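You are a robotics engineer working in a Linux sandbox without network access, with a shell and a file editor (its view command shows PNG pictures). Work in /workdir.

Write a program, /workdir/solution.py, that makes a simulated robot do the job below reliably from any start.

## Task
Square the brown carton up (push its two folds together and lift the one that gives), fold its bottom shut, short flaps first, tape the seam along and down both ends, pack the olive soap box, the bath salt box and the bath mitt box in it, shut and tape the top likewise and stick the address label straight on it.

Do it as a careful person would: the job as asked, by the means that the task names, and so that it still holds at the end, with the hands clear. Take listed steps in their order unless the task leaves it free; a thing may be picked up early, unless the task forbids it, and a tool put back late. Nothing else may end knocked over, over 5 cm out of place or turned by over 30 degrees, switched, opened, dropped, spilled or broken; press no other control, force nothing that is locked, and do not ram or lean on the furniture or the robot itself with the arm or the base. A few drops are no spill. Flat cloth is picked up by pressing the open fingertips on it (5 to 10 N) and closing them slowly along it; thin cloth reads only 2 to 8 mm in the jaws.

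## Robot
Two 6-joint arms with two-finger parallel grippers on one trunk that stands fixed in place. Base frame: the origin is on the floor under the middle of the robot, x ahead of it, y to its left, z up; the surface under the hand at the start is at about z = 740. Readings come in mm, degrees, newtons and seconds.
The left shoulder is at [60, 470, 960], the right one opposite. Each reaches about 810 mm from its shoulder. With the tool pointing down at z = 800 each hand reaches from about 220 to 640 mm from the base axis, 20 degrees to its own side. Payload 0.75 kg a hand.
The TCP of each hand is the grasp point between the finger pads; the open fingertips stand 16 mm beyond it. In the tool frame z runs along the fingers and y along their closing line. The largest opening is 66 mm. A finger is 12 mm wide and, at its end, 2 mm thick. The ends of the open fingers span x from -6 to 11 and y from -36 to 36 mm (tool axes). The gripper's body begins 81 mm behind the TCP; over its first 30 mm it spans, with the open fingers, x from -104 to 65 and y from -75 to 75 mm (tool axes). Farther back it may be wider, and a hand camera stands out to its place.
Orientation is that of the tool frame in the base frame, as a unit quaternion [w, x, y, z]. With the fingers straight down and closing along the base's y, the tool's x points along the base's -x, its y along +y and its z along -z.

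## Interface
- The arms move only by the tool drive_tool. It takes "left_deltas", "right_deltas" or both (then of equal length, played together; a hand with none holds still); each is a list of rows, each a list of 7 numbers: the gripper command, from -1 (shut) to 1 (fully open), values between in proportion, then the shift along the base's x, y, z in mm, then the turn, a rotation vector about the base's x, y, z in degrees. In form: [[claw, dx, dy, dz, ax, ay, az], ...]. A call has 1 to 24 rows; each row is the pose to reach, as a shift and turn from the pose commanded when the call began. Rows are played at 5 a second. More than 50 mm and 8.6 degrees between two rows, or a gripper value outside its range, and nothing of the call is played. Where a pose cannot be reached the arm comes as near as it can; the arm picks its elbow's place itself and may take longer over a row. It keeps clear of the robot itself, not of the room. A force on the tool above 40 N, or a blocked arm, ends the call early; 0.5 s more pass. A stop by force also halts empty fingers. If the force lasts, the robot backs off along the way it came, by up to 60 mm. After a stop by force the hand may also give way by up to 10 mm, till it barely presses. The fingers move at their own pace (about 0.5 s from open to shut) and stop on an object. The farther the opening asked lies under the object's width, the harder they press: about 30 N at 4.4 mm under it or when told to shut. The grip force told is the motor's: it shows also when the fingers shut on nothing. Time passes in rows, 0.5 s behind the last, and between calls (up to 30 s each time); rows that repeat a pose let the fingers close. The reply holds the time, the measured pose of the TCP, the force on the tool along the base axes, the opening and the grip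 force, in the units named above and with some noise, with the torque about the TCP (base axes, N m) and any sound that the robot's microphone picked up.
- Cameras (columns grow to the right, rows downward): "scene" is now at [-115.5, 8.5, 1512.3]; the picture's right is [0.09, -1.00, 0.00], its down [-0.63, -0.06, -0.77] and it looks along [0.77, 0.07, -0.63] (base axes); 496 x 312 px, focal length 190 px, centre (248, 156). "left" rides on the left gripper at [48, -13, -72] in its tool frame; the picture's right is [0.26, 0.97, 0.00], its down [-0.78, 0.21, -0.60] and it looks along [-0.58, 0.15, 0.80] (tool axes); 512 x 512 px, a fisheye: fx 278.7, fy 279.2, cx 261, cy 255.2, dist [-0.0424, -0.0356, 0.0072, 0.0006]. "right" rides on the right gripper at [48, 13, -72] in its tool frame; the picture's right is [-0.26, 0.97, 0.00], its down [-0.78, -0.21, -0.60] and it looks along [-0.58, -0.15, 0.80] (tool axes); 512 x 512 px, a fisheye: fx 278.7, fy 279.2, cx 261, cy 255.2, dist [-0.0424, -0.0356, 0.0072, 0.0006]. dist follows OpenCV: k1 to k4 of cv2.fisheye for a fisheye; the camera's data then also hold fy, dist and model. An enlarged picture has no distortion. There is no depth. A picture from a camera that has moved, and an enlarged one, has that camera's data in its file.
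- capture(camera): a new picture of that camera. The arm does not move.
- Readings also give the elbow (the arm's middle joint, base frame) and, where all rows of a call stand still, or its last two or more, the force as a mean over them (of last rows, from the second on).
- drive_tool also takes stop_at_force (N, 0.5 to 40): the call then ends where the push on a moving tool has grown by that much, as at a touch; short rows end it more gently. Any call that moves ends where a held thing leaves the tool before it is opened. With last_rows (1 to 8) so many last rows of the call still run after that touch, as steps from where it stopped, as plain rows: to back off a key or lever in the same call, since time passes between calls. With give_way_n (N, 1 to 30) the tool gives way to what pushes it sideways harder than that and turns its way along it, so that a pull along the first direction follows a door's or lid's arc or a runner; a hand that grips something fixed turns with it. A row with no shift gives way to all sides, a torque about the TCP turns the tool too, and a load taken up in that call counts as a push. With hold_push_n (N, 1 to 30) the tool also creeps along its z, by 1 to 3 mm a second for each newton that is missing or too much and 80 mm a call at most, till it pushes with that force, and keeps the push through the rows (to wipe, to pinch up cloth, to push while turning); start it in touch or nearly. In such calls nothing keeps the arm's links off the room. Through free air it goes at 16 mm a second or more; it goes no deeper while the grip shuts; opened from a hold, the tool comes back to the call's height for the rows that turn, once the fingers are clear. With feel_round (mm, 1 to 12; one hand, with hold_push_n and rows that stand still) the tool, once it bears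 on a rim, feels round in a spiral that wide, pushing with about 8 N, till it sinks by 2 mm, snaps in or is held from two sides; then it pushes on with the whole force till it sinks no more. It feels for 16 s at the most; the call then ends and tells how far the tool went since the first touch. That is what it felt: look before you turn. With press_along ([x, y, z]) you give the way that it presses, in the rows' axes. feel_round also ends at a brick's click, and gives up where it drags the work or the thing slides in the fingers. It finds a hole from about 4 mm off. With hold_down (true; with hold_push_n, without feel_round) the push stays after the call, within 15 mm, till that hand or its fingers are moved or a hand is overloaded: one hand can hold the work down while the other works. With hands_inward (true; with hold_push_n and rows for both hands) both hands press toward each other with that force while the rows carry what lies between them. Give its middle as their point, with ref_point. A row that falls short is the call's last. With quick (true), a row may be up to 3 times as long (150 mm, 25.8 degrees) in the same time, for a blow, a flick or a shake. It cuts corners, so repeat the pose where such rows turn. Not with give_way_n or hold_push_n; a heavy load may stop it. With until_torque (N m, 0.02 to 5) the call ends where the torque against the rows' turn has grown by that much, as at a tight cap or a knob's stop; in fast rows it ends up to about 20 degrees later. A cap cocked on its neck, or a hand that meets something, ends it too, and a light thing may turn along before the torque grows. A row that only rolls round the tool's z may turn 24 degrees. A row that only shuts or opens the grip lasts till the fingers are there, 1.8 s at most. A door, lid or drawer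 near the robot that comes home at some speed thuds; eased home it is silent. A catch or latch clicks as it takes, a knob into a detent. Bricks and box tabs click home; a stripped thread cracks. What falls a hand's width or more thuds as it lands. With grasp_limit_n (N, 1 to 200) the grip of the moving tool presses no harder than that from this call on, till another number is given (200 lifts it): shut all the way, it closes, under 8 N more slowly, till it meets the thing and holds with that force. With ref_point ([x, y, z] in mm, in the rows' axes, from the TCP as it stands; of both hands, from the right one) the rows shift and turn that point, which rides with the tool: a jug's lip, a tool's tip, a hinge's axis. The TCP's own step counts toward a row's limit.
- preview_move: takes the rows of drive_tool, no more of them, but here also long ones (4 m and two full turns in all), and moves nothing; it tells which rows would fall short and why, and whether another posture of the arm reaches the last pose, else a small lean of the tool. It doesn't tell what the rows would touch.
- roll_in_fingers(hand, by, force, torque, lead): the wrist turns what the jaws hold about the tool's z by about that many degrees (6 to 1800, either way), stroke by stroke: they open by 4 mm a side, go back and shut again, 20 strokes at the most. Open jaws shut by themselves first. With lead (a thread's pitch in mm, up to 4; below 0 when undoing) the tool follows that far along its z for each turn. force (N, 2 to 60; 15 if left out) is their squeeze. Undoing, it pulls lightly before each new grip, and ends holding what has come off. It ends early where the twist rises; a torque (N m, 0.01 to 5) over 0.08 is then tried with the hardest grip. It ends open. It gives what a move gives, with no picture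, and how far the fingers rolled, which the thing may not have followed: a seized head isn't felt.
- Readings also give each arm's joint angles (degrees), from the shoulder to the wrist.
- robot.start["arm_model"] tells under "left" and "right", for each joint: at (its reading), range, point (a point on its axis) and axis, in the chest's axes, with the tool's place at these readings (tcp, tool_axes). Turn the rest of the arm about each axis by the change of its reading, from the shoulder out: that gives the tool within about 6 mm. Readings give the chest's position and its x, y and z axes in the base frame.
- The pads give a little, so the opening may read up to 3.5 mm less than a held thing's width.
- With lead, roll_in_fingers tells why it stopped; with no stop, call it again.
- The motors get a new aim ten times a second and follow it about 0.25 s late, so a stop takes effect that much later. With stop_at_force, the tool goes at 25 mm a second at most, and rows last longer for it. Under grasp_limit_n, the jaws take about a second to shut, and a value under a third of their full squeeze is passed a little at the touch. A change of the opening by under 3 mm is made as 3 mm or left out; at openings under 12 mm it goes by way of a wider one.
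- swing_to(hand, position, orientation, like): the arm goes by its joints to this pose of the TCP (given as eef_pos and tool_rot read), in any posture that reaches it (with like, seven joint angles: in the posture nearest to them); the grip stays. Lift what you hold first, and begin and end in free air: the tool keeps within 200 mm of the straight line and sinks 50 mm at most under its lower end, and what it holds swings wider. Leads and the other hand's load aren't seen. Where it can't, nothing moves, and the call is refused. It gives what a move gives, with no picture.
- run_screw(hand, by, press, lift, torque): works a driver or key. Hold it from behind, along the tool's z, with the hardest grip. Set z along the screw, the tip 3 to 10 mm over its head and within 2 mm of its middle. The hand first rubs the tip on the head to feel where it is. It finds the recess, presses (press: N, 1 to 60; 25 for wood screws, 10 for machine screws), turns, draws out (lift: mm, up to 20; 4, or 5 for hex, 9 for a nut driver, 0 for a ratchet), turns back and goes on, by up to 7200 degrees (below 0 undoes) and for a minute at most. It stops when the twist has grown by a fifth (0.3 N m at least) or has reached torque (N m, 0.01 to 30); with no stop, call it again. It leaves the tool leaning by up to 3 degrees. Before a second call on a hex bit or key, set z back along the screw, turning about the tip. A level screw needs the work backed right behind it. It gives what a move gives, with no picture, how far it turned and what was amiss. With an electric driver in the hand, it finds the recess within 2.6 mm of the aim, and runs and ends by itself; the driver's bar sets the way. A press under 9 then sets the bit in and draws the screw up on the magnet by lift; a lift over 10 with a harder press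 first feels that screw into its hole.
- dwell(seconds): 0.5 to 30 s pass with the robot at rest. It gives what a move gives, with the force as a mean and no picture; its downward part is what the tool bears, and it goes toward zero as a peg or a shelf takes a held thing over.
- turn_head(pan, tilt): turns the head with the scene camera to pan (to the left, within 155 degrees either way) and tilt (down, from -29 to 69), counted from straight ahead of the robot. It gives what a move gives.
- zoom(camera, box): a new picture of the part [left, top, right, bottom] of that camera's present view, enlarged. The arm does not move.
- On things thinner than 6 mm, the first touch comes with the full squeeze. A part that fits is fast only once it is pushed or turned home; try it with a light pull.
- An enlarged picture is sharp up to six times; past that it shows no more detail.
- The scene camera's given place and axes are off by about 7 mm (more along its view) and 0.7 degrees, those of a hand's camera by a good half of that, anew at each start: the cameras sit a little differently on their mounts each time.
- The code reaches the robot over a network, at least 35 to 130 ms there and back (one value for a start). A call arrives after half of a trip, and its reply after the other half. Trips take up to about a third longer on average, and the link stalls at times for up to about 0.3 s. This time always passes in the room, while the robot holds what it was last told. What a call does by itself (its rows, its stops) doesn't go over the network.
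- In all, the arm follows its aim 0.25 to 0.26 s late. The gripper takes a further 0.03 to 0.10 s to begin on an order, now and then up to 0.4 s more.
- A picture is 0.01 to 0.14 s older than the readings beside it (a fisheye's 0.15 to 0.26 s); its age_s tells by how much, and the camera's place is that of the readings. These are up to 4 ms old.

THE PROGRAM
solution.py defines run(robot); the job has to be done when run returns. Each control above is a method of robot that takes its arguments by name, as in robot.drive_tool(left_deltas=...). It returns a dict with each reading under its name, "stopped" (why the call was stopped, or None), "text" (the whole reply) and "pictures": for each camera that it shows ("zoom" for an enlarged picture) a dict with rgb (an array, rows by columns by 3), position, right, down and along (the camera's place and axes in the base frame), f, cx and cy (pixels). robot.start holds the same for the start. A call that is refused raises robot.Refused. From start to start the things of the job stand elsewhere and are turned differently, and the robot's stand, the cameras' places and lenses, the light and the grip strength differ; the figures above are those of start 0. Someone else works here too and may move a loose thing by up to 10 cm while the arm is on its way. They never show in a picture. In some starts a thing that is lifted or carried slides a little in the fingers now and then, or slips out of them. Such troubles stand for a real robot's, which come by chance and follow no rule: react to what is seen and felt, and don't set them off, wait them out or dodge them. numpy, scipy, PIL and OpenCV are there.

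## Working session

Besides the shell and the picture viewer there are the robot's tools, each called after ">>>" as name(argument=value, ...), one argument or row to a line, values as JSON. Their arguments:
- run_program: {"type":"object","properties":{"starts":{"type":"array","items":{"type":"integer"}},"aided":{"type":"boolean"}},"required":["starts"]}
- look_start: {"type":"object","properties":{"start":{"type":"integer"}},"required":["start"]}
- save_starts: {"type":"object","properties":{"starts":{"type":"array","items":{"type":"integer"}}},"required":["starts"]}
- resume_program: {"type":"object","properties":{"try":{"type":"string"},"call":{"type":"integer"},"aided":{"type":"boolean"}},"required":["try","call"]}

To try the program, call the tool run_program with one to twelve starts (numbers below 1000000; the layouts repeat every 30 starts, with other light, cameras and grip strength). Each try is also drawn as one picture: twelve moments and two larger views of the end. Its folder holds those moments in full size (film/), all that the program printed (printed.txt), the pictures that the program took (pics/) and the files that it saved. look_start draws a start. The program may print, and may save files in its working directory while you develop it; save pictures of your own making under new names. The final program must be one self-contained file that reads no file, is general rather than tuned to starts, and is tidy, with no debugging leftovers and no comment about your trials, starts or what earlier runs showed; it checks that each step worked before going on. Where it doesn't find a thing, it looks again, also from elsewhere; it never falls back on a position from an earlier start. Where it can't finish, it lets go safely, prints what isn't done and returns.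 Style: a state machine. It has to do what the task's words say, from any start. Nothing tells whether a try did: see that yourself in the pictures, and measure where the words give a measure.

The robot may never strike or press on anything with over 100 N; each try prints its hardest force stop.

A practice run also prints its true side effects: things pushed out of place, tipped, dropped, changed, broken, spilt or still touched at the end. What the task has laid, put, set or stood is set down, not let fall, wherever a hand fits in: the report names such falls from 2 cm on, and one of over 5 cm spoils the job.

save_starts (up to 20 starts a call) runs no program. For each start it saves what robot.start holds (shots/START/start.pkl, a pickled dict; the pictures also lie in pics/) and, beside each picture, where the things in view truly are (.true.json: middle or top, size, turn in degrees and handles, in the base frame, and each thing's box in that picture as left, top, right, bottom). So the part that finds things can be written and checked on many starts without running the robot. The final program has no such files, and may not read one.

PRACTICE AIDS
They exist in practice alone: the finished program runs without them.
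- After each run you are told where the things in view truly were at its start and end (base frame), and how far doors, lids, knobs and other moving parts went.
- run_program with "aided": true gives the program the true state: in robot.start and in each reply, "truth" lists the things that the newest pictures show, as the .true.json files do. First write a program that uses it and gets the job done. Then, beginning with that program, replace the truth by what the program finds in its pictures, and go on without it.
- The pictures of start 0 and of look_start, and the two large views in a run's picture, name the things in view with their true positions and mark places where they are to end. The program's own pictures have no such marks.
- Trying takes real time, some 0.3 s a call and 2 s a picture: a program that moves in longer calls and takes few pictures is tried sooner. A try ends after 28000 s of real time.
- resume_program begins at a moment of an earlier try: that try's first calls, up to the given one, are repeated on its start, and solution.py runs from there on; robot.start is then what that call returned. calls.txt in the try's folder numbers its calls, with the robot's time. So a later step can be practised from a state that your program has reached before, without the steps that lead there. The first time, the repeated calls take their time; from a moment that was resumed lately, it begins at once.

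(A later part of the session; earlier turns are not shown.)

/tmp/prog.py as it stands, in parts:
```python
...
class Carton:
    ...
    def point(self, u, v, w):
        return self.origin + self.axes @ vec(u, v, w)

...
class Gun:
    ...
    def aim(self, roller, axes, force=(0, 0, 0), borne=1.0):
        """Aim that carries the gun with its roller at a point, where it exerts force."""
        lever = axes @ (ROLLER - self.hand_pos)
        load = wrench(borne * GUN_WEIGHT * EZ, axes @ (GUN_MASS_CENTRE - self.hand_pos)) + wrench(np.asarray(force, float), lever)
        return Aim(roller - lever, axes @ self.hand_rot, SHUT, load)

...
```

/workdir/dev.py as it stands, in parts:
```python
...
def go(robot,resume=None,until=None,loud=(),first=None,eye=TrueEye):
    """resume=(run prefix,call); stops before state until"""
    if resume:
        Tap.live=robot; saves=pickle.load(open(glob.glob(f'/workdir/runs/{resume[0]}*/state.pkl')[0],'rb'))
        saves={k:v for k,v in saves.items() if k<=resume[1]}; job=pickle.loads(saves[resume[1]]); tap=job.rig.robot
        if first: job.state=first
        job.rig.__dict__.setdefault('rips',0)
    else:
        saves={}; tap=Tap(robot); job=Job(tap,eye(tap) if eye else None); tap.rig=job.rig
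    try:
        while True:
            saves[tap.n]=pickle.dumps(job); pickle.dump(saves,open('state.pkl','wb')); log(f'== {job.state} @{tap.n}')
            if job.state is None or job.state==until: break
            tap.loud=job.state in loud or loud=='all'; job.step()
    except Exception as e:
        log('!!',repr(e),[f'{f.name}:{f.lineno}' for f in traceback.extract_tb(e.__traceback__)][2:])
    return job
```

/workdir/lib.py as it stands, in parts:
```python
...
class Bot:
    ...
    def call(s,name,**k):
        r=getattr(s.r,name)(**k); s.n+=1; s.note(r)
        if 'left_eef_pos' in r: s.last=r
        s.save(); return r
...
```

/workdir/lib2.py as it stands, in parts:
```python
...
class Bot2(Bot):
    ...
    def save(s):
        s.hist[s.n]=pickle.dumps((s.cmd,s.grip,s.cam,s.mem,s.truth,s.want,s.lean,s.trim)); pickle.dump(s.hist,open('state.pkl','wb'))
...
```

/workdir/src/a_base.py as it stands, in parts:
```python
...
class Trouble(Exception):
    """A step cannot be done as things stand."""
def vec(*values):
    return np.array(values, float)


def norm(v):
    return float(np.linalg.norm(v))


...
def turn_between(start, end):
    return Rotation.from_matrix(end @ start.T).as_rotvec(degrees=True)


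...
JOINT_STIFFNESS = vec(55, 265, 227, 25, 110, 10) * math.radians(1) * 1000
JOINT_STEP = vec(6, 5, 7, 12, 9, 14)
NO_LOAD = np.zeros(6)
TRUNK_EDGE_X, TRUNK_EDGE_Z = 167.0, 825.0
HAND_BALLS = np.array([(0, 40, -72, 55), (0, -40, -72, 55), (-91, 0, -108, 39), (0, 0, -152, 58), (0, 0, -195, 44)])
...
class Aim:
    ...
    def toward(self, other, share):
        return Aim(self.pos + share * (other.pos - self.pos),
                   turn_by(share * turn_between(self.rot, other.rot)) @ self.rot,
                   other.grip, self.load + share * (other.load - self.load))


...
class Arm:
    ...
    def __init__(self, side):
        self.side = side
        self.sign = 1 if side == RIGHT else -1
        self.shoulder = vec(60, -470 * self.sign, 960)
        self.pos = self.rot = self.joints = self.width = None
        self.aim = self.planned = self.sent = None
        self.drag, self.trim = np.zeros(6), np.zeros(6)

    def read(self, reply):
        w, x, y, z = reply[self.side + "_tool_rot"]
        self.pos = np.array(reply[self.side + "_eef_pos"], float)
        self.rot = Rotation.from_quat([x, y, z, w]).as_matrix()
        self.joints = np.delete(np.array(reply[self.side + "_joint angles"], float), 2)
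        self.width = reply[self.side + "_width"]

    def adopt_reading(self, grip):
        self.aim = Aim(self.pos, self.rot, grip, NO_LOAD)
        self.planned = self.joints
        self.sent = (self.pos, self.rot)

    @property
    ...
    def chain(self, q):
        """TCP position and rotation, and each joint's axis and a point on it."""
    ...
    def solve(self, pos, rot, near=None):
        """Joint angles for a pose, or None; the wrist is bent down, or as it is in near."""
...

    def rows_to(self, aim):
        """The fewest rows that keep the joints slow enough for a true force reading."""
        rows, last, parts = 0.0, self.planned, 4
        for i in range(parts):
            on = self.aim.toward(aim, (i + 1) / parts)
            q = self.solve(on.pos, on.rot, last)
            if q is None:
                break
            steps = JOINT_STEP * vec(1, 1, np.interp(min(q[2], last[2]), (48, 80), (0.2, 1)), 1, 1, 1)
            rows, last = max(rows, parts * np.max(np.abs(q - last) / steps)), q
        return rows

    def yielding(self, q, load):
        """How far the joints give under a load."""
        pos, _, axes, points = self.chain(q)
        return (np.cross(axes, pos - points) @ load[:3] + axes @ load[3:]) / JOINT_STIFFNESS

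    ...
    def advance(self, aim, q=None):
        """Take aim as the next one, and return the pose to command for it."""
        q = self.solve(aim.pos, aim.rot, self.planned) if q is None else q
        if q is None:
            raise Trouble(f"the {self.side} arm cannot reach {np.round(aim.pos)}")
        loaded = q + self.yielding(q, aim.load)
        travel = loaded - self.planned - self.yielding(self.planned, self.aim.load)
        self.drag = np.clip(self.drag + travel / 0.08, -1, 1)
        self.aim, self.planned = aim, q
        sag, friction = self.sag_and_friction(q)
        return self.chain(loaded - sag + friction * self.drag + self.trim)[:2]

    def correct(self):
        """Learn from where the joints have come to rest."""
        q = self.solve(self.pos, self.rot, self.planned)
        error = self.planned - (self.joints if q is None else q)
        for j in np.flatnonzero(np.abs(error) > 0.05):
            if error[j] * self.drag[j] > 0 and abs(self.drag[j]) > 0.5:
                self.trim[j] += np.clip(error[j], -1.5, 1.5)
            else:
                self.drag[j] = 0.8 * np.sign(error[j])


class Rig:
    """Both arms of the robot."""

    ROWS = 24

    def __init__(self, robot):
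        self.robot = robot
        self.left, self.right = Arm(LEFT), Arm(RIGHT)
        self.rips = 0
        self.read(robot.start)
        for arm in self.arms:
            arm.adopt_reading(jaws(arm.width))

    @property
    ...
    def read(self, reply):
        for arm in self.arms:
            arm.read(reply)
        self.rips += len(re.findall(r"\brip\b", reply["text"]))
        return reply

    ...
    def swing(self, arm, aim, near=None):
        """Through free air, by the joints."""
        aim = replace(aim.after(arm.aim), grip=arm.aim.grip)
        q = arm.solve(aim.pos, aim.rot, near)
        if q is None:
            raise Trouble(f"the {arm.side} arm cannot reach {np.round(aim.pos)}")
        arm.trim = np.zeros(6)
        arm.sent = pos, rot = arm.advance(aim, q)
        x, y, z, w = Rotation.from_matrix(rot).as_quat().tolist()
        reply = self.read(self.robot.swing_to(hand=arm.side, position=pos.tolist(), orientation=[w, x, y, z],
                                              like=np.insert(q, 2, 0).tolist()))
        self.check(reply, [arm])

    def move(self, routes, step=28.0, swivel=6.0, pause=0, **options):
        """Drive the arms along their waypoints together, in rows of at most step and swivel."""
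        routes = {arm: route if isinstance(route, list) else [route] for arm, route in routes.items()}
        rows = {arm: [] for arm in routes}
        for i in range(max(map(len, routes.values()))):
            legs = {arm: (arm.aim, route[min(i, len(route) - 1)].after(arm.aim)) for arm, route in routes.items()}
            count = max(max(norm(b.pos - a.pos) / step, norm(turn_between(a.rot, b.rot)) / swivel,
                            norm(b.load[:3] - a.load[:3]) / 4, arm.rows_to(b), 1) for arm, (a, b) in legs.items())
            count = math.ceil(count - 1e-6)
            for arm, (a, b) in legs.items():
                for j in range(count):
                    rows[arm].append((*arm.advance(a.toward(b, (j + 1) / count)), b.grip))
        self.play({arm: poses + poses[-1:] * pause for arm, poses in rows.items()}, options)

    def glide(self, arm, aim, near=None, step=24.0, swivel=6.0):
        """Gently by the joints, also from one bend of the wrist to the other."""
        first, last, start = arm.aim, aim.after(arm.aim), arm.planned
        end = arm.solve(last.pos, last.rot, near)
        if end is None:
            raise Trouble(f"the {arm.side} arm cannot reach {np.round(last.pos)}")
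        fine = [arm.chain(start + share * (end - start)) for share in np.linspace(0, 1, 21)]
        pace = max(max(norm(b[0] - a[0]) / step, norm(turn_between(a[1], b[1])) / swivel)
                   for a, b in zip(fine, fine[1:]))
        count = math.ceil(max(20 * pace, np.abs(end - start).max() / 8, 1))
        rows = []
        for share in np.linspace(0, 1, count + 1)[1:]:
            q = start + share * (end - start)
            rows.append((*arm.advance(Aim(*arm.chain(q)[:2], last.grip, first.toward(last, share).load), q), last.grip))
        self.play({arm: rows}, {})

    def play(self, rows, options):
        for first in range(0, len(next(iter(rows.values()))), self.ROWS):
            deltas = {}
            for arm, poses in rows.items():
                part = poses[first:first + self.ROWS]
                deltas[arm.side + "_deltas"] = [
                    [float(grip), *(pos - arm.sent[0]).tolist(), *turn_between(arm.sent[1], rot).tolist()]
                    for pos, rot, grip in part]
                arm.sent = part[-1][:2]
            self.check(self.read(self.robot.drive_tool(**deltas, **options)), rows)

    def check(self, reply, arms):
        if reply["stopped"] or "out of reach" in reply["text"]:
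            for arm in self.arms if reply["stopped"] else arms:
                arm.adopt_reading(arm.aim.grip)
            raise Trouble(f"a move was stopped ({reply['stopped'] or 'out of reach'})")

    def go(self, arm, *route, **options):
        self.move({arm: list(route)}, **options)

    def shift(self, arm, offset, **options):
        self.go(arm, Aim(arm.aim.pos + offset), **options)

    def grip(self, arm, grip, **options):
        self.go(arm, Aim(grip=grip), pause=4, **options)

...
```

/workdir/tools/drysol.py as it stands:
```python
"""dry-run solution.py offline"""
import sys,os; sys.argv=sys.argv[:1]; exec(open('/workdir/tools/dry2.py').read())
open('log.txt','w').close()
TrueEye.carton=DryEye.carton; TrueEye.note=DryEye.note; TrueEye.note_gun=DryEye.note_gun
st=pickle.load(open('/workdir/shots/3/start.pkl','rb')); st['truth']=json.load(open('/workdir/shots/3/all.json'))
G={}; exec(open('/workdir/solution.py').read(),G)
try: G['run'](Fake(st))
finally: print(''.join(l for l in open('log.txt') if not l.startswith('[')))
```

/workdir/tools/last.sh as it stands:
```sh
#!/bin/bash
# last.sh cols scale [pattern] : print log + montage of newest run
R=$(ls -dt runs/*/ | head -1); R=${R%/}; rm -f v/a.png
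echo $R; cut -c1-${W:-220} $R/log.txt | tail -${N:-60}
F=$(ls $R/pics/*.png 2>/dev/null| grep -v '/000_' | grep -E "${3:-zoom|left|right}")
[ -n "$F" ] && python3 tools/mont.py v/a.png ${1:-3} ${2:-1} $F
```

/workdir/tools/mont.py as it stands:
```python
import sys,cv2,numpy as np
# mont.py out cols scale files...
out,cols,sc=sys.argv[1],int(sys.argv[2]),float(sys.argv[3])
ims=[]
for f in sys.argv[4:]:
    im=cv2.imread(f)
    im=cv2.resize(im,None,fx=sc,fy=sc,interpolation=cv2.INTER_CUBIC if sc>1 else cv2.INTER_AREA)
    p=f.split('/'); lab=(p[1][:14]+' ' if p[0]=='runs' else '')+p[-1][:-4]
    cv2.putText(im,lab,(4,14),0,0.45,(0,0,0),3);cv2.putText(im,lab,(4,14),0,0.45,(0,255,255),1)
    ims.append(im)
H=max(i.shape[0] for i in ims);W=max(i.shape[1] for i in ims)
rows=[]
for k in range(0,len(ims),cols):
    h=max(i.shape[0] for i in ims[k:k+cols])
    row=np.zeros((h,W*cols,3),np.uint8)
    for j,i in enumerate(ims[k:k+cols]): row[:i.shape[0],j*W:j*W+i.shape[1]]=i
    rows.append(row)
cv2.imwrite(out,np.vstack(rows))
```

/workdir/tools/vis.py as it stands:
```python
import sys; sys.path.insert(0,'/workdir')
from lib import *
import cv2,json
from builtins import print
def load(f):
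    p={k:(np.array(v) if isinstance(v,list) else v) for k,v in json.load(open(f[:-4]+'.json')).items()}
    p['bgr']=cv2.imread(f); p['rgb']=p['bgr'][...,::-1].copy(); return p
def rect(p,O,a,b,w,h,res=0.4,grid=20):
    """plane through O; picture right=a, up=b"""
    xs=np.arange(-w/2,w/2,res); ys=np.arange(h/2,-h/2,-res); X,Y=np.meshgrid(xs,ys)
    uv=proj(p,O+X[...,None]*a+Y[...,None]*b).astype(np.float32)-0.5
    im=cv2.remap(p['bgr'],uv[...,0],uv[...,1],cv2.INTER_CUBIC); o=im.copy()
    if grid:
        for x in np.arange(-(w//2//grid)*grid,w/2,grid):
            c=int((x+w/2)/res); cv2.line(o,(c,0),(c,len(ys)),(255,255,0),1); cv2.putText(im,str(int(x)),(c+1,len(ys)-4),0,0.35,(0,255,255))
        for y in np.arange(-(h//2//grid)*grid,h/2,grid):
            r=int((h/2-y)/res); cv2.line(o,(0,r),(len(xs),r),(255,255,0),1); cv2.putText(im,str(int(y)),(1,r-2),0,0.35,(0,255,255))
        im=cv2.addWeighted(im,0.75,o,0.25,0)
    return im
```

```bash
cd /workdir
python3 - <<'E'
p='src/a_base.py'; s=open(p).read()
# drop rows_to
a=s.index("    def rows_to(self"); b=s.index("    def yielding(")
s=s[:a]+s[b:]
s=s.replace("norm(b.load[:3] - a.load[:3]) / 4, arm.rows_to(b), 1) for arm, (a, b) in legs.items())","norm(b.load[:3] - a.load[:3]) / 4, 1) for a, b in legs.values())")
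s=s.replace("JOINT_STEP = vec(6, 5, 7, 12, 9, 14)","JOINT_STEP = vec(7, 7, 10, 14, 10, 16)")
s=s.replace("self.aim = self.planned = self.sent = None","self.aim = self.planned = self.commanded = self.sent = None")
s=s.replace("""        self.planned = self.joints
        self.sent = (self.pos, self.rot)
""","""        self.planned = self.commanded = self.joints
        self.sent = (self.pos, self.rot)
""")
s=s.replace('"""Take aim as the next one, and return the pose to command for it."""','"""Take aim as the next one, and return the joint angles to command for it."""')
s=s.replace("return self.chain(loaded - sag + friction * self.drag + self.trim)[:2]","return loaded - sag + friction * self.drag + self.trim")
s=s.replace("        arm.sent = pos, rot = arm.advance(aim, q)\n","        arm.commanded = arm.advance(aim, q)\n        arm.sent = pos, rot = arm.chain(arm.commanded)[:2]\n")
s=s.replace("        self.check(reply, [arm])\n","        if reply[\"stopped\"]:\n            self.give_up(reply[\"stopped\"])\n")
s=s.replace("rows[arm].append((*arm.advance(a.toward(b, (j + 1) / count)), b.grip))","rows[arm].append(np.append(arm.advance(a.toward(b, (j + 1) / count)), b.grip))")
a=s.index("    def glide(self"); b=s.index("    def go(self, arm")
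s=s[:a]+'''    def play(self, rows, options):
        """Send rows of joint angles and grip. After a stop, go on from there more gently, twice at most."""
        tracks = {arm: np.array([np.append(arm.commanded, track[0][6]), *track]) for arm, track in rows.items()}
        end, now, care = len(next(iter(rows.values()))), 0.0, 1
        while now < end:
            times = eased(tracks.values(), now, end, care)
            deltas = {arm.side + "_deltas": arm.deltas([sample(track, t) for t in times]) for arm, track in tracks.items()}
            reply = self.read(self.robot.drive_tool(**deltas, **options))
            now = times[-1]
            if "out of reach" in reply["text"] or reply["stopped"] and (care == 4 or "force" not in reply["stopped"]):
                self.give_up(reply["stopped"] or "out of reach")
            if reply["stopped"]:
                row = int(re.search(r"row (\\d+)", reply["stopped"])[1])
                now, care = max(times[min(row, len(times)) - 1] - 3, 0), 2 * care
                for arm in self.arms:
                    arm.sent = (arm.pos, arm.rot)
                    tracks.setdefault(arm, np.tile(np.append(arm.commanded, arm.aim.grip), (end + 1, 1)))

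    def give_up(self, reason):
        for arm in self.arms:
            arm.adopt_reading(arm.aim.grip)
        raise Trouble(f"a move was stopped ({reason})")

'''+s[b:]
s=s.replace('''    def correct(self):
        """Learn''','''    def deltas(self, rows):
        """Rows of joint angles and grip, in the form that drive_tool takes."""
        (pos, rot), poses = self.sent, [self.chain(row[:6])[:2] for row in rows]
        self.commanded, self.sent = rows[-1][:6], poses[-1]
        return [[float(row[6]), *(p - pos).tolist(), *turn_between(rot, r).tolist()] for row, (p, r) in zip(rows, poses)]

    def correct(self):
        """Learn''')
s=s.replace('''class Rig:
    """Both arms of the robot."""

    ROWS = 24

''','''def sample(track, time):
    index = min(max(math.ceil(time - 1e-9), 1), len(track) - 1)
    share = np.clip(index - time, 0, 1)
    return np.append(track[index, :6] + share * (track[index - 1, :6] - track[index, :6]), track[index, 6])


def eased(tracks, start, end, care):
    """Times along the tracks for one call. A straight elbow that starts abruptly reads as a blow."""
    times = [start, start]
    while times[-1] < end and len(times) < MAX_ROWS + 2:
        rate = 1 / care
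        for track in tracks:
            before, here, ahead = (sample(track, t)[:6] for t in (times[-2], times[-1], times[-1] + 1))
            step = np.abs(ahead - here) + 1e-9
            speed = max((here[2] - before[2]) * np.sign(ahead[2] - here[2]), 0)
            gain = np.interp(here[2], (45, 60, 75, 100), (0.7, 1.4, 3, 7)) / care
            rate = min(rate, (speed + gain) / step[2], np.min(JOINT_STEP / step))
        times.append(min(times[-1] + rate, end))
    return times[2:]


class Rig:
    """Both arms of the robot."""

''')
s=s.replace("NO_LOAD = np.zeros(6)\n","MAX_ROWS = 24\nNO_LOAD = np.zeros(6)\n")
open(p,'w').write(s)
p='dev.py'; s=open(p).read()
s=s.replace("        job.rig.__dict__.setdefault('rips',0)\n","        job.rig.__dict__.setdefault('rips',0)\n        for a in job.rig.arms:\n            if not hasattr(a,'commanded'): q=a.solve(*a.sent,a.planned); a.commanded=a.planned if q is None else q\n")
open(p,'w').write(s)
E
python3 tools/drysol.py 2>&1 | grep -v u,w,z| tail -20; cat tools/dry2.py
```

```text
== tape_first_end @157
  gun q (104,45,81,-96,72,46) gap 18
  gun q (107,49,73,-94,74,42) gap 18

"""kinematic dry run of the src/ program over starts: dry2.py start.. (U=state to stop at, V=1 to print the log)"""
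import sys,os,pickle,glob,json; sys.path.insert(0,'/workdir')
os.makedirs('/tmp/dry',exist_ok=True); os.chdir('/tmp/dry')
from dev import *
import dev
class Fake:
    class Refused(Exception): pass
    def __init__(s,st): s.start=st; s.rig=None
    def __getattr__(s,n):
        def f(**k):
            for key in ('left_deltas','right_deltas'):
                p=np.zeros(7)
                for r in k.get(key,[]):
                    if norm(np.array(r[1:4])-p[1:4])>50 or norm(turn_between(turn_by(p[4:]),turn_by(r[4:])))>8.6: log('!! ROW TOO LONG',key,np.round(np.array(r)-p,1))
                    p=np.array(r)
            r=dict(s.start,text='rip',stopped=None,truth=[]); r['pictures']=dict(s.start['pictures'],zoom=s.start['pictures']['scene']); return r
        return f
orig=Arm.read
def read(a,reply):
    if a.aim is None: return orig(a,reply)
    a.pos,a.rot,a.joints=a.aim.pos,a.aim.rot,a.planned; a.width=(a.aim.grip+1)*33 if a.aim.grip>-1 else (20 if a.side=='right' and a.pos[1]<-150 and a.pos[2]<800 else 3.0)
    a.worst=min(getattr(a,'worst',99),np.minimum(a.planned-JOINT_LOW,JOINT_HIGH-a.planned).min())
Arm.read=read
def td(j,arm,point,rot): j.rig.go(arm,tip_at(point,rot)); return point[2]
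Job.touch_down=td
class DryEye(TrueEye):
    def carton(s,prior,tag=''): return prior
    def note(s,tag): pass
    def note_gun(s,job,half=0): log('  gun q',ii(job.right.planned),'gap',round(trunk_gap(job.right.aim)))
for st_no in map(int,sys.argv[1:]):
    open('log.txt','w').close()
    st=pickle.load(open(f'/workdir/shots/{st_no}/start.pkl','rb')); st['truth']=json.load(open(f'/workdir/shots/{st_no}/all.json'))
    job=go(Fake(st),eye=DryEye,until=os.environ.get('U'))
    L=open('log.txt').read().strip().split('\n')
    if os.environ.get('V'): print('\n'.join(L))
    else: print(st_no,[l for l in L if l.startswith('==')][-1],*[l[:200] for l in L if l.startswith('!!')][:3])
```

```bash
cd /workdir; python3 - <<'E'
p='src/a_base.py'; s=open(p).read()
a=s.index("    def play(self"); b=s.index("    def give_up(")
s=s[:a]+'''    def play(self, rows, options, care=1):
        """Send rows of joint angles and grip. After a stop by force, go on more gently, twice at most."""
        tracks = {arm: np.array([np.append(arm.commanded, track[0][6]), *track]) for arm, track in rows.items()}
        end, now = len(next(iter(rows.values()))), 0.0
        while now < end:
            times = eased(tracks.values(), now, end, care)
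            deltas = {arm.side + "_deltas": arm.deltas([sample(track, t) for t in times]) for arm, track in tracks.items()}
            reply = self.read(self.robot.drive_tool(**deltas, **options))
            forced = re.search(r"row (\\d+).*the force on the tool passed", reply["stopped"] or "")
            if forced and care < 4:
                return self.play(self.remainder(tracks, max(int(times[int(forced[1]) - 1]) - 2, 0)), options, 2 * care)
            if reply["stopped"] or "out of reach" in reply["text"]:
                self.give_up(reply["stopped"] or "out of reach")
            now = times[-1]

    def remainder(self, tracks, first):
        """Rows that lead both arms from where they were stopped back onto their tracks."""
        count, rows = len(next(iter(tracks.values()))) - first, {}
        for arm in self.arms:
            rest = tracks[arm][first:] if arm in tracks else np.tile(np.append(arm.commanded, arm.aim.grip), (count, 1))
            rows[arm] = [*np.linspace(np.append(arm.joints, rest[0, 6]), rest[0], 4)[1:-1], *rest]
            arm.commanded, arm.sent = arm.joints, (arm.pos, arm.rot)
        return rows

'''+s[b:]
open(p,'w').write(s)
E
python3 tools/drysol.py 2>&1 | grep -v u,w,z| tail -20
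```

```text
== tape_first_end @157
  gun q (104,45,81,-96,72,46) gap 18
  gun q (107,49,73,-94,74,42) gap 18
```

>>> resume_program(
  try="052_start3",
  call=157,
  aided=true,
)

```text
start 3: the program ran to its end; ended at 356 s after 42 calls; force stops 0; side effects: parcel back bottom is still touched; parcel gun is still touched; picture: runs/058_start3/film.png
truly, at the start (base frame, mm): olive soap box middle [395.0, 375.0, 776.0], turned -132.0 degrees; brown carton inside top [439.0, 23.0, 813.0], turned -89.0 degrees; bath salt box middle [426.0, 293.0, 781.0], turned -132.0 degrees; bath mitt box middle [507.0, 267.0, 779.0], turned -132.0 degrees; address label middle [475.0, -552.0, 815.0], turned -69.0 degrees; brown carton back bottom flap middle [400.0, -118.0, 751.0], turned to 0.0 degrees (shut 90.0, open 0.0); brown carton back wall middle [484.0, -116.0, 751.0], turned to 178.0 degrees (shut 90.0, open 0.0); brown carton front bottom flap middle [397.0, 22.0, 742.0], turned to 0.0 degrees (shut 90.0, open 0.0); brown carton left bottom flap middle [400.0, 52.0, 748.0], turned to 0.0 degrees (shut 90.0, open 0.0); brown carton left wall middle [480.0, 54.0, 748.0], turned to 2.0 degrees (shut 90.0, open 0.0); brown carton back top flap middle [568.0, -114.0, 751.0], turned to 0.0 degrees (shut 90.0, open 0.0); red tape gun middle [432.0, -338.0, 769.0], turned -8.0 degrees; gift board middle [439.0, 308.0, 744.0], turned -132.0 degrees; brown carton front top flap middle [565.0, 26.0, 742.0], turned to 0.0 degrees (shut 90.0, open 0.0); brown carton left top flap middle [560.0, 56.0, 748.0], turned to 0.0 degrees (shut 90.0, open 0.0)
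truly, at the end (base frame, mm): brown carton middle [340.0, -95.0, 859.0], turned -28.0 degrees; olive soap box middle [395.0, 375.0, 776.0], turned -132.0 degrees; brown carton inside top [373.0, -31.0, 901.0], turned -28.0 degrees; bath salt box middle [426.0, 293.0, 781.0], turned -132.0 degrees; bath mitt box middle [507.0, 267.0, 779.0], turned -132.0 degrees; address label middle [475.0, -552.0, 815.0], turned -69.0 degrees; brown carton back bottom flap middle [395.0, -2.0, 907.0], turned to 90.3 degrees (shut 90.0, open 0.0); brown carton back wall middle [412.0, 30.0, 859.0], turned to 92.4 degrees (shut 90.0, open 0.0); red tape gun middle [421.0, -59.0, 1127.0], turned 148.0 degrees; brown carton right bottom flap middle [435.0, -62.0, 903.0], turned to 90.0 degrees (shut 90.0, open 0.0); brown carton left bottom flap middle [317.0, -3.0, 903.0], turned to 90.0 degrees (shut 90.0, open 0.0); brown carton front bottom flap middle [356.0, -63.0, 907.0], turned to 90.2 degrees (shut 90.0, open 0.0); brown carton right wall middle [466.0, -80.0, 859.0], turned to 87.6 degrees (shut 90.0, open 0.0); brown carton left wall middle [286.0, 15.0, 859.0], turned to 87.6 degrees (shut 90.0, open 0.0); brown carton back top flap middle [411.0, 29.0, 775.0], turned to 1.1 degrees (shut 90.0, open 0.0); brown carton left top flap middle [286.0, 15.0, 779.0], turned to 0.0 degrees (shut 90.0, open 0.0)
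truly, parts that move: brown carton back bottom flap turns from 90 (shut) to 0 (open) degrees: 0 at the start, 0 to 90.3 on the way, 90.3 at the end; brown carton back wall turns from 90 (shut) to 0 (open) degrees: 178 at the start, 92.4 to 178 on the way, 92.4 at the end; brown carton front bottom flap turns from 90 (shut) to 0 (open) degrees: 0 at the start, 0 to 90.3 on the way, 90.2 at the end; brown carton left bottom flap turns from 90 (shut) to 0 (open) degrees: 0 at the start, 0 to 90 on the way, 90 at the end; brown carton left wall turns from 90 (shut) to 0 (open) degrees: 2 at the start, 2 to 87.6 on the way, 87.6 at the end; brown carton back top flap turns from 90 (shut) to 0 (open) degrees: 0 at the start, 0 to 1.1 on the way, 1.1 at the end; brown carton front top flap turns from 90 (shut) to 0 (open) degrees: 0 at the start, 0 to 2.6 on the way, 2.3 at the end; brown carton left top flap turns from 90 (shut) to 0 (open) degrees: 0 at the start, 0 to 0 on the way, 0 at the end
```

```bash
cd /workdir; W=150 tools/last.sh 4 0.9
```

```text
runs/058_start3
== tape_first_end @157
   [160] u,w,z [-38.1  -0.3 -55.9] lean 2 w21.7 rips 0
   F0[161] u,w,z [-15.2  -2.6 -57.2] lean 2 w21.7 rips 0
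   F2[162] u,w,z [-11.9  -1.8 -56.9] lean 2 w21.8 rips 0
   F3[163] u,w,z [ -9.4  -0.9 -56.2] lean 2 w21.8 rips 0
   F4[164] u,w,z [ -3.6   1.2 -54.8] lean 1 w22.3 rips 0
   F5[165] u,w,z [  3.9   3.4 -54.2] lean -0 w22.7 rips 0
[166] drive R p(499,-86,1062) e[-7.4  7.5 -1.5] F(7,0,-10) w23.0 heard: rip
   z-45[166] u,w,z [  5.5   4.3 -45.2] lean -0 w23.0 rips 1
[167] drive R p(498,-86,1072) e[-8.   7.2 -1.9] F(6,0,-11) w23.0 heard: rip
   z-35[167] u,w,z [  6.    3.6 -35.6] lean -0 w23.0 rips 2
   z-25[168] u,w,z [  5.9   4.3 -25.4] lean -0 w23.0 rips 2
   z-15[169] u,w,z [  6.2   4.6 -14.8] lean -0 w23.0 rips 2
[170] drive R p(516,-98,1108) e[-2.9  1.9 -2.3] F(2,0,4) w21.8 heard: rip, rip
   [170] u,w,z [16.8 -1.7 10.1] lean -10 w21.8 rips 4
[171] drive R p(468,-74,1092) e[-3.3  0.4 -3.7] F(11,7,0) w21.7 heard: rip, rip
   [171] u,w,z [102.8  -2.7   8.7] lean -20 w21.7 rips 6
   top F3[177] u,w,z [130.  -3.   9.] lean -15 w21.7 rips 6
   top F2[178] u,w,z [155.7  -1.4   9.1] lean -15 w21.7 rips 6
   top F1[179] u,w,z [182.8  -0.1  11.7] lean -16 w21.7 rips 6
   top F4[180] u,w,z [201.5  -2.7   9.8] lean -15 w21.7 rips 6
[181] drive R p(179,80,1087) e[ 81.3 -43.7 109.7] F(0,-8,-2) w21.7 heard: snap
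   [182] u,w,z [236.5   6.9   4.8] lean 79 w21.7 rips 6
[183] drive R p(100,122,980) e[-6.   3.5  8.7] F(-6,13,-9) w21.7 heard: rip
   F0[183] u,w,z [229.5   9.1   2. ] lean 80 w21.7 rips 7
   F2[184] u,w,z [225.9   7.4   5.6] lean 81 w21.7 rips 7
   F3[185] u,w,z [225.7   6.6   5.8] lean 81 w21.7 rips 7
   F4[186] u,w,z [225.8   6.8   5.6] lean 81 w21.7 rips 7
   F5[187] u,w,z [225.6   6.3   5.8] lean 81 w21.7 rips 7
   F6[188] u,w,z [184.2   5.1  12.9] lean 83 w21.7 rips 7
   z-25[189] u,w,z [186.3   4.7   9.3] lean 84 w21.7 rips 7
[190] drive R p(140,117,965) e[33.3 -2.1 14.2] F(1,-4,4) w21.8 heard: rip
   z-35[190] u,w,z [186.7   6.5   6. ] lean 86 w21.8 rips 8
   z-45[191] u,w,z [186.4   7.   -0.5] lean 86 w22.3 rips 8
[192] drive R p(139,117,946) e[33.  -1.6 15.8] F(1,-4,4) w22.7 heard: rip
   z-55[192] u,w,z [186.    7.   -7.4] lean 87 w22.7 rips 9
  roller u,w,z (186,7,-7) lean 87  gun[193] true-believed in gun axes(6,7,1) yaw -31.0 tilt 89 w22.7 q(101,45,82,-100,73,38) []
[194] drive R p(74,138,941) e[-2.   3.7 10.4] F(2,-8,-1) w22.4 heard: rip
   [194] u,w,z [261.4   8.2 -41.1] lean 79 w22.4 rips 10
  roller u,w,z (261,8,-41) lean 79  gun[195] true-believed in gun axes(8,1,3) yaw -30.0 tilt 93 w22.4 q(107,49,73,-96,74,42) []
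[197] drive R p(412,-46,1183) e[-17.8   6.5  -0.5] F(-8,-6,-9) w21.7 heard: snap
```

View /workdir/v/a.png

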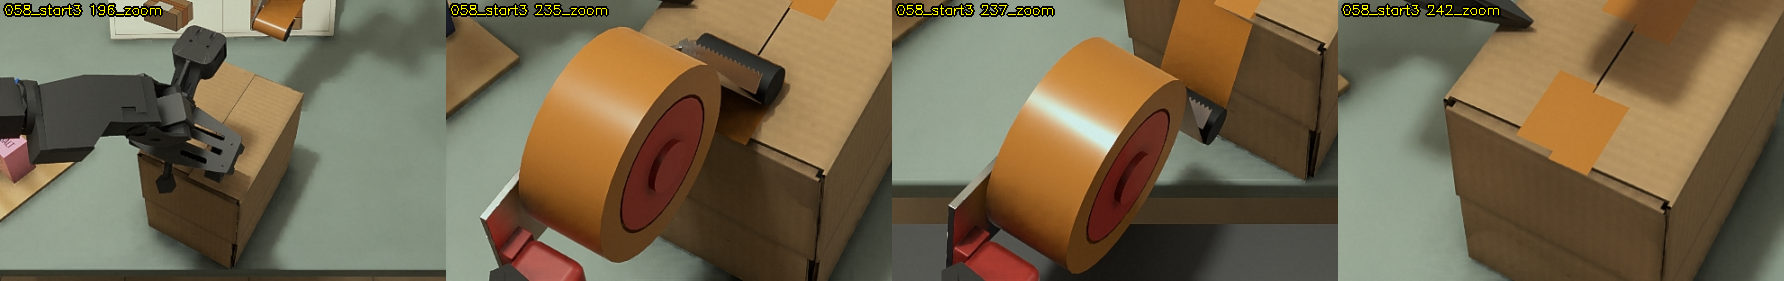

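```bash
cd /workdir
python3 - <<'E'
from PIL import Image
ims=[('runs/052_start3/pics/185_zoom.png',(150,20,400,230)),('runs/052_start3/pics/218_zoom.png',(40,10,290,220)),('runs/054_start3/pics/259_right.png',(0,130,512,560)),('runs/052_start3/pics/234_zoom.png',(20,100,270,310)),('runs/053_start3/pics/222_zoom.png',(30,0,280,210)),('runs/058_start3/pics/235_zoom.png',(0,0,371,312))]
W=Image.new('RGB',(1800,1008))
for i,(f,b) in enumerate(ims):
    im=Image.open(f).convert('RGB').crop(b).resize((600,504),Image.LANCZOS).point(lambda v:int(255*(v/255)**0.55)); W.paste(im,(i%3*600,i//3*504))
W.save('v/b.png')
E
```

```text
(no output)
```

View /workdir/v/b.png

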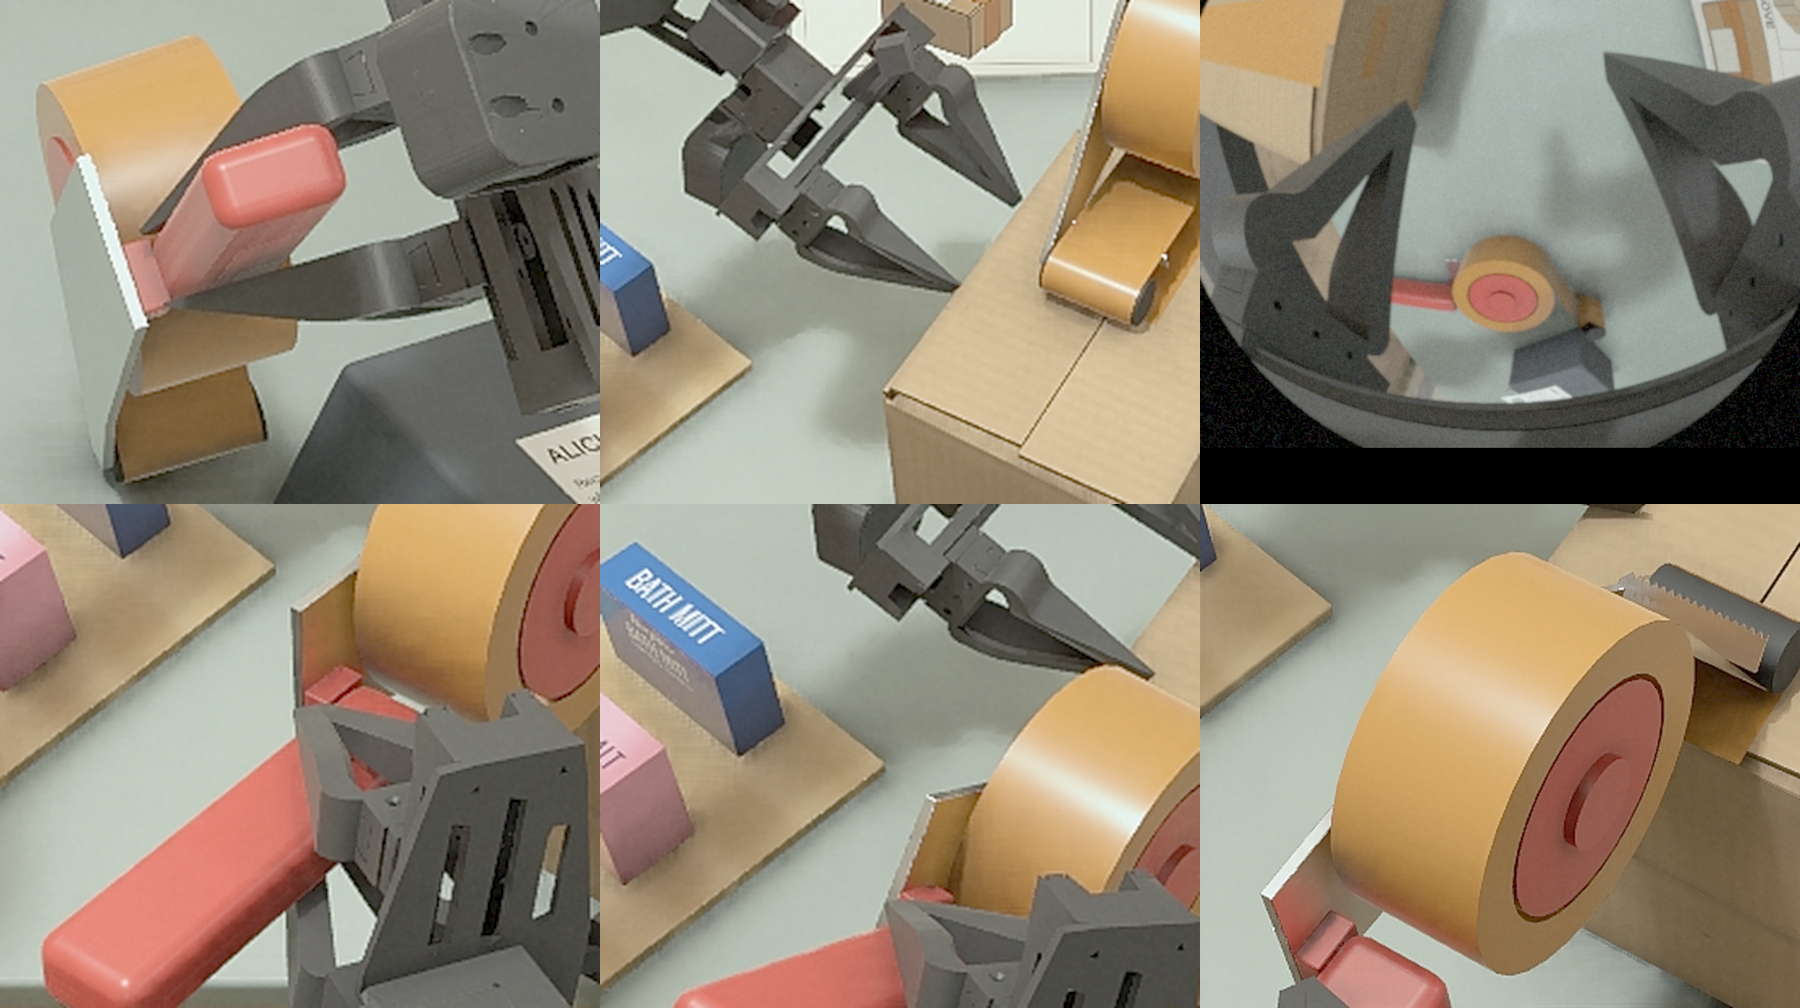

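```bash
cd /workdir; cat tools/maps.py | head -30; python3 tools/maps.py 0 4 7 10 13 18 21 22 24 26 27 29; ls -t v | head -3
```

```text
import sys; sys.path.insert(0,'/workdir'); sys.path.insert(0,'/workdir/tools')
from vis import *
import json,glob,cv2,numpy as np
from builtins import print
out=[]
for s in map(int,sys.argv[1:]):
    f=sorted(glob.glob(f'/workdir/shots/{s}/pics/*scene.png'))[0]; p=load(f)
    d=json.load(open(f.replace('.png','.true.json'))); d=d if isinstance(d,list) else d['things']
    X,Y=np.meshgrid(np.arange(950,100,-3.),np.arange(800,-800,-3.),indexing='ij')
    uv=proj(p,np.stack([X,Y,X*0+740],-1)).astype(np.float32)
    im=cv2.remap(p['rgb'],uv[...,0],uv[...,1],cv2.INTER_CUBIC)[...,::-1].copy()
    px=lambda q:(int((800-q[1])/3),int((950-q[0])/3))
    for x in (200,400,600): cv2.line(im,px((x,800)),px((x,760)),(0,255,255),1)
    for t in d:
        if 'size' in t and 'centre' in t:
            a=hd(t['yaw']); b=hd(t['yaw']+90); c=V(*t['centre']); L,W=t['size'][:2]
            if t['name']=='brown carton': c=c+70*a; L,W=340,236
            cv2.polylines(im,[np.array([px(c+i*a*L/2+j*b*W/2) for i,j in((1,1),(1,-1),(-1,-1),(-1,1))])],True,(0,255,0),1)
    for y in (470,-470): cv2.circle(im,px((60,y)),200,(255,128,0),1)
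    cv2.putText(im,str(s),(5,20),0,0.7,(0,255,255),2); out.append(im)
while len(out)%3: out.append(out[0]*0)
cv2.imwrite('/workdir/v/a.png',np.vstack([np.hstack(out[i:i+3]) for i in range(0,len(out),3)]))
a.png
b.png
```

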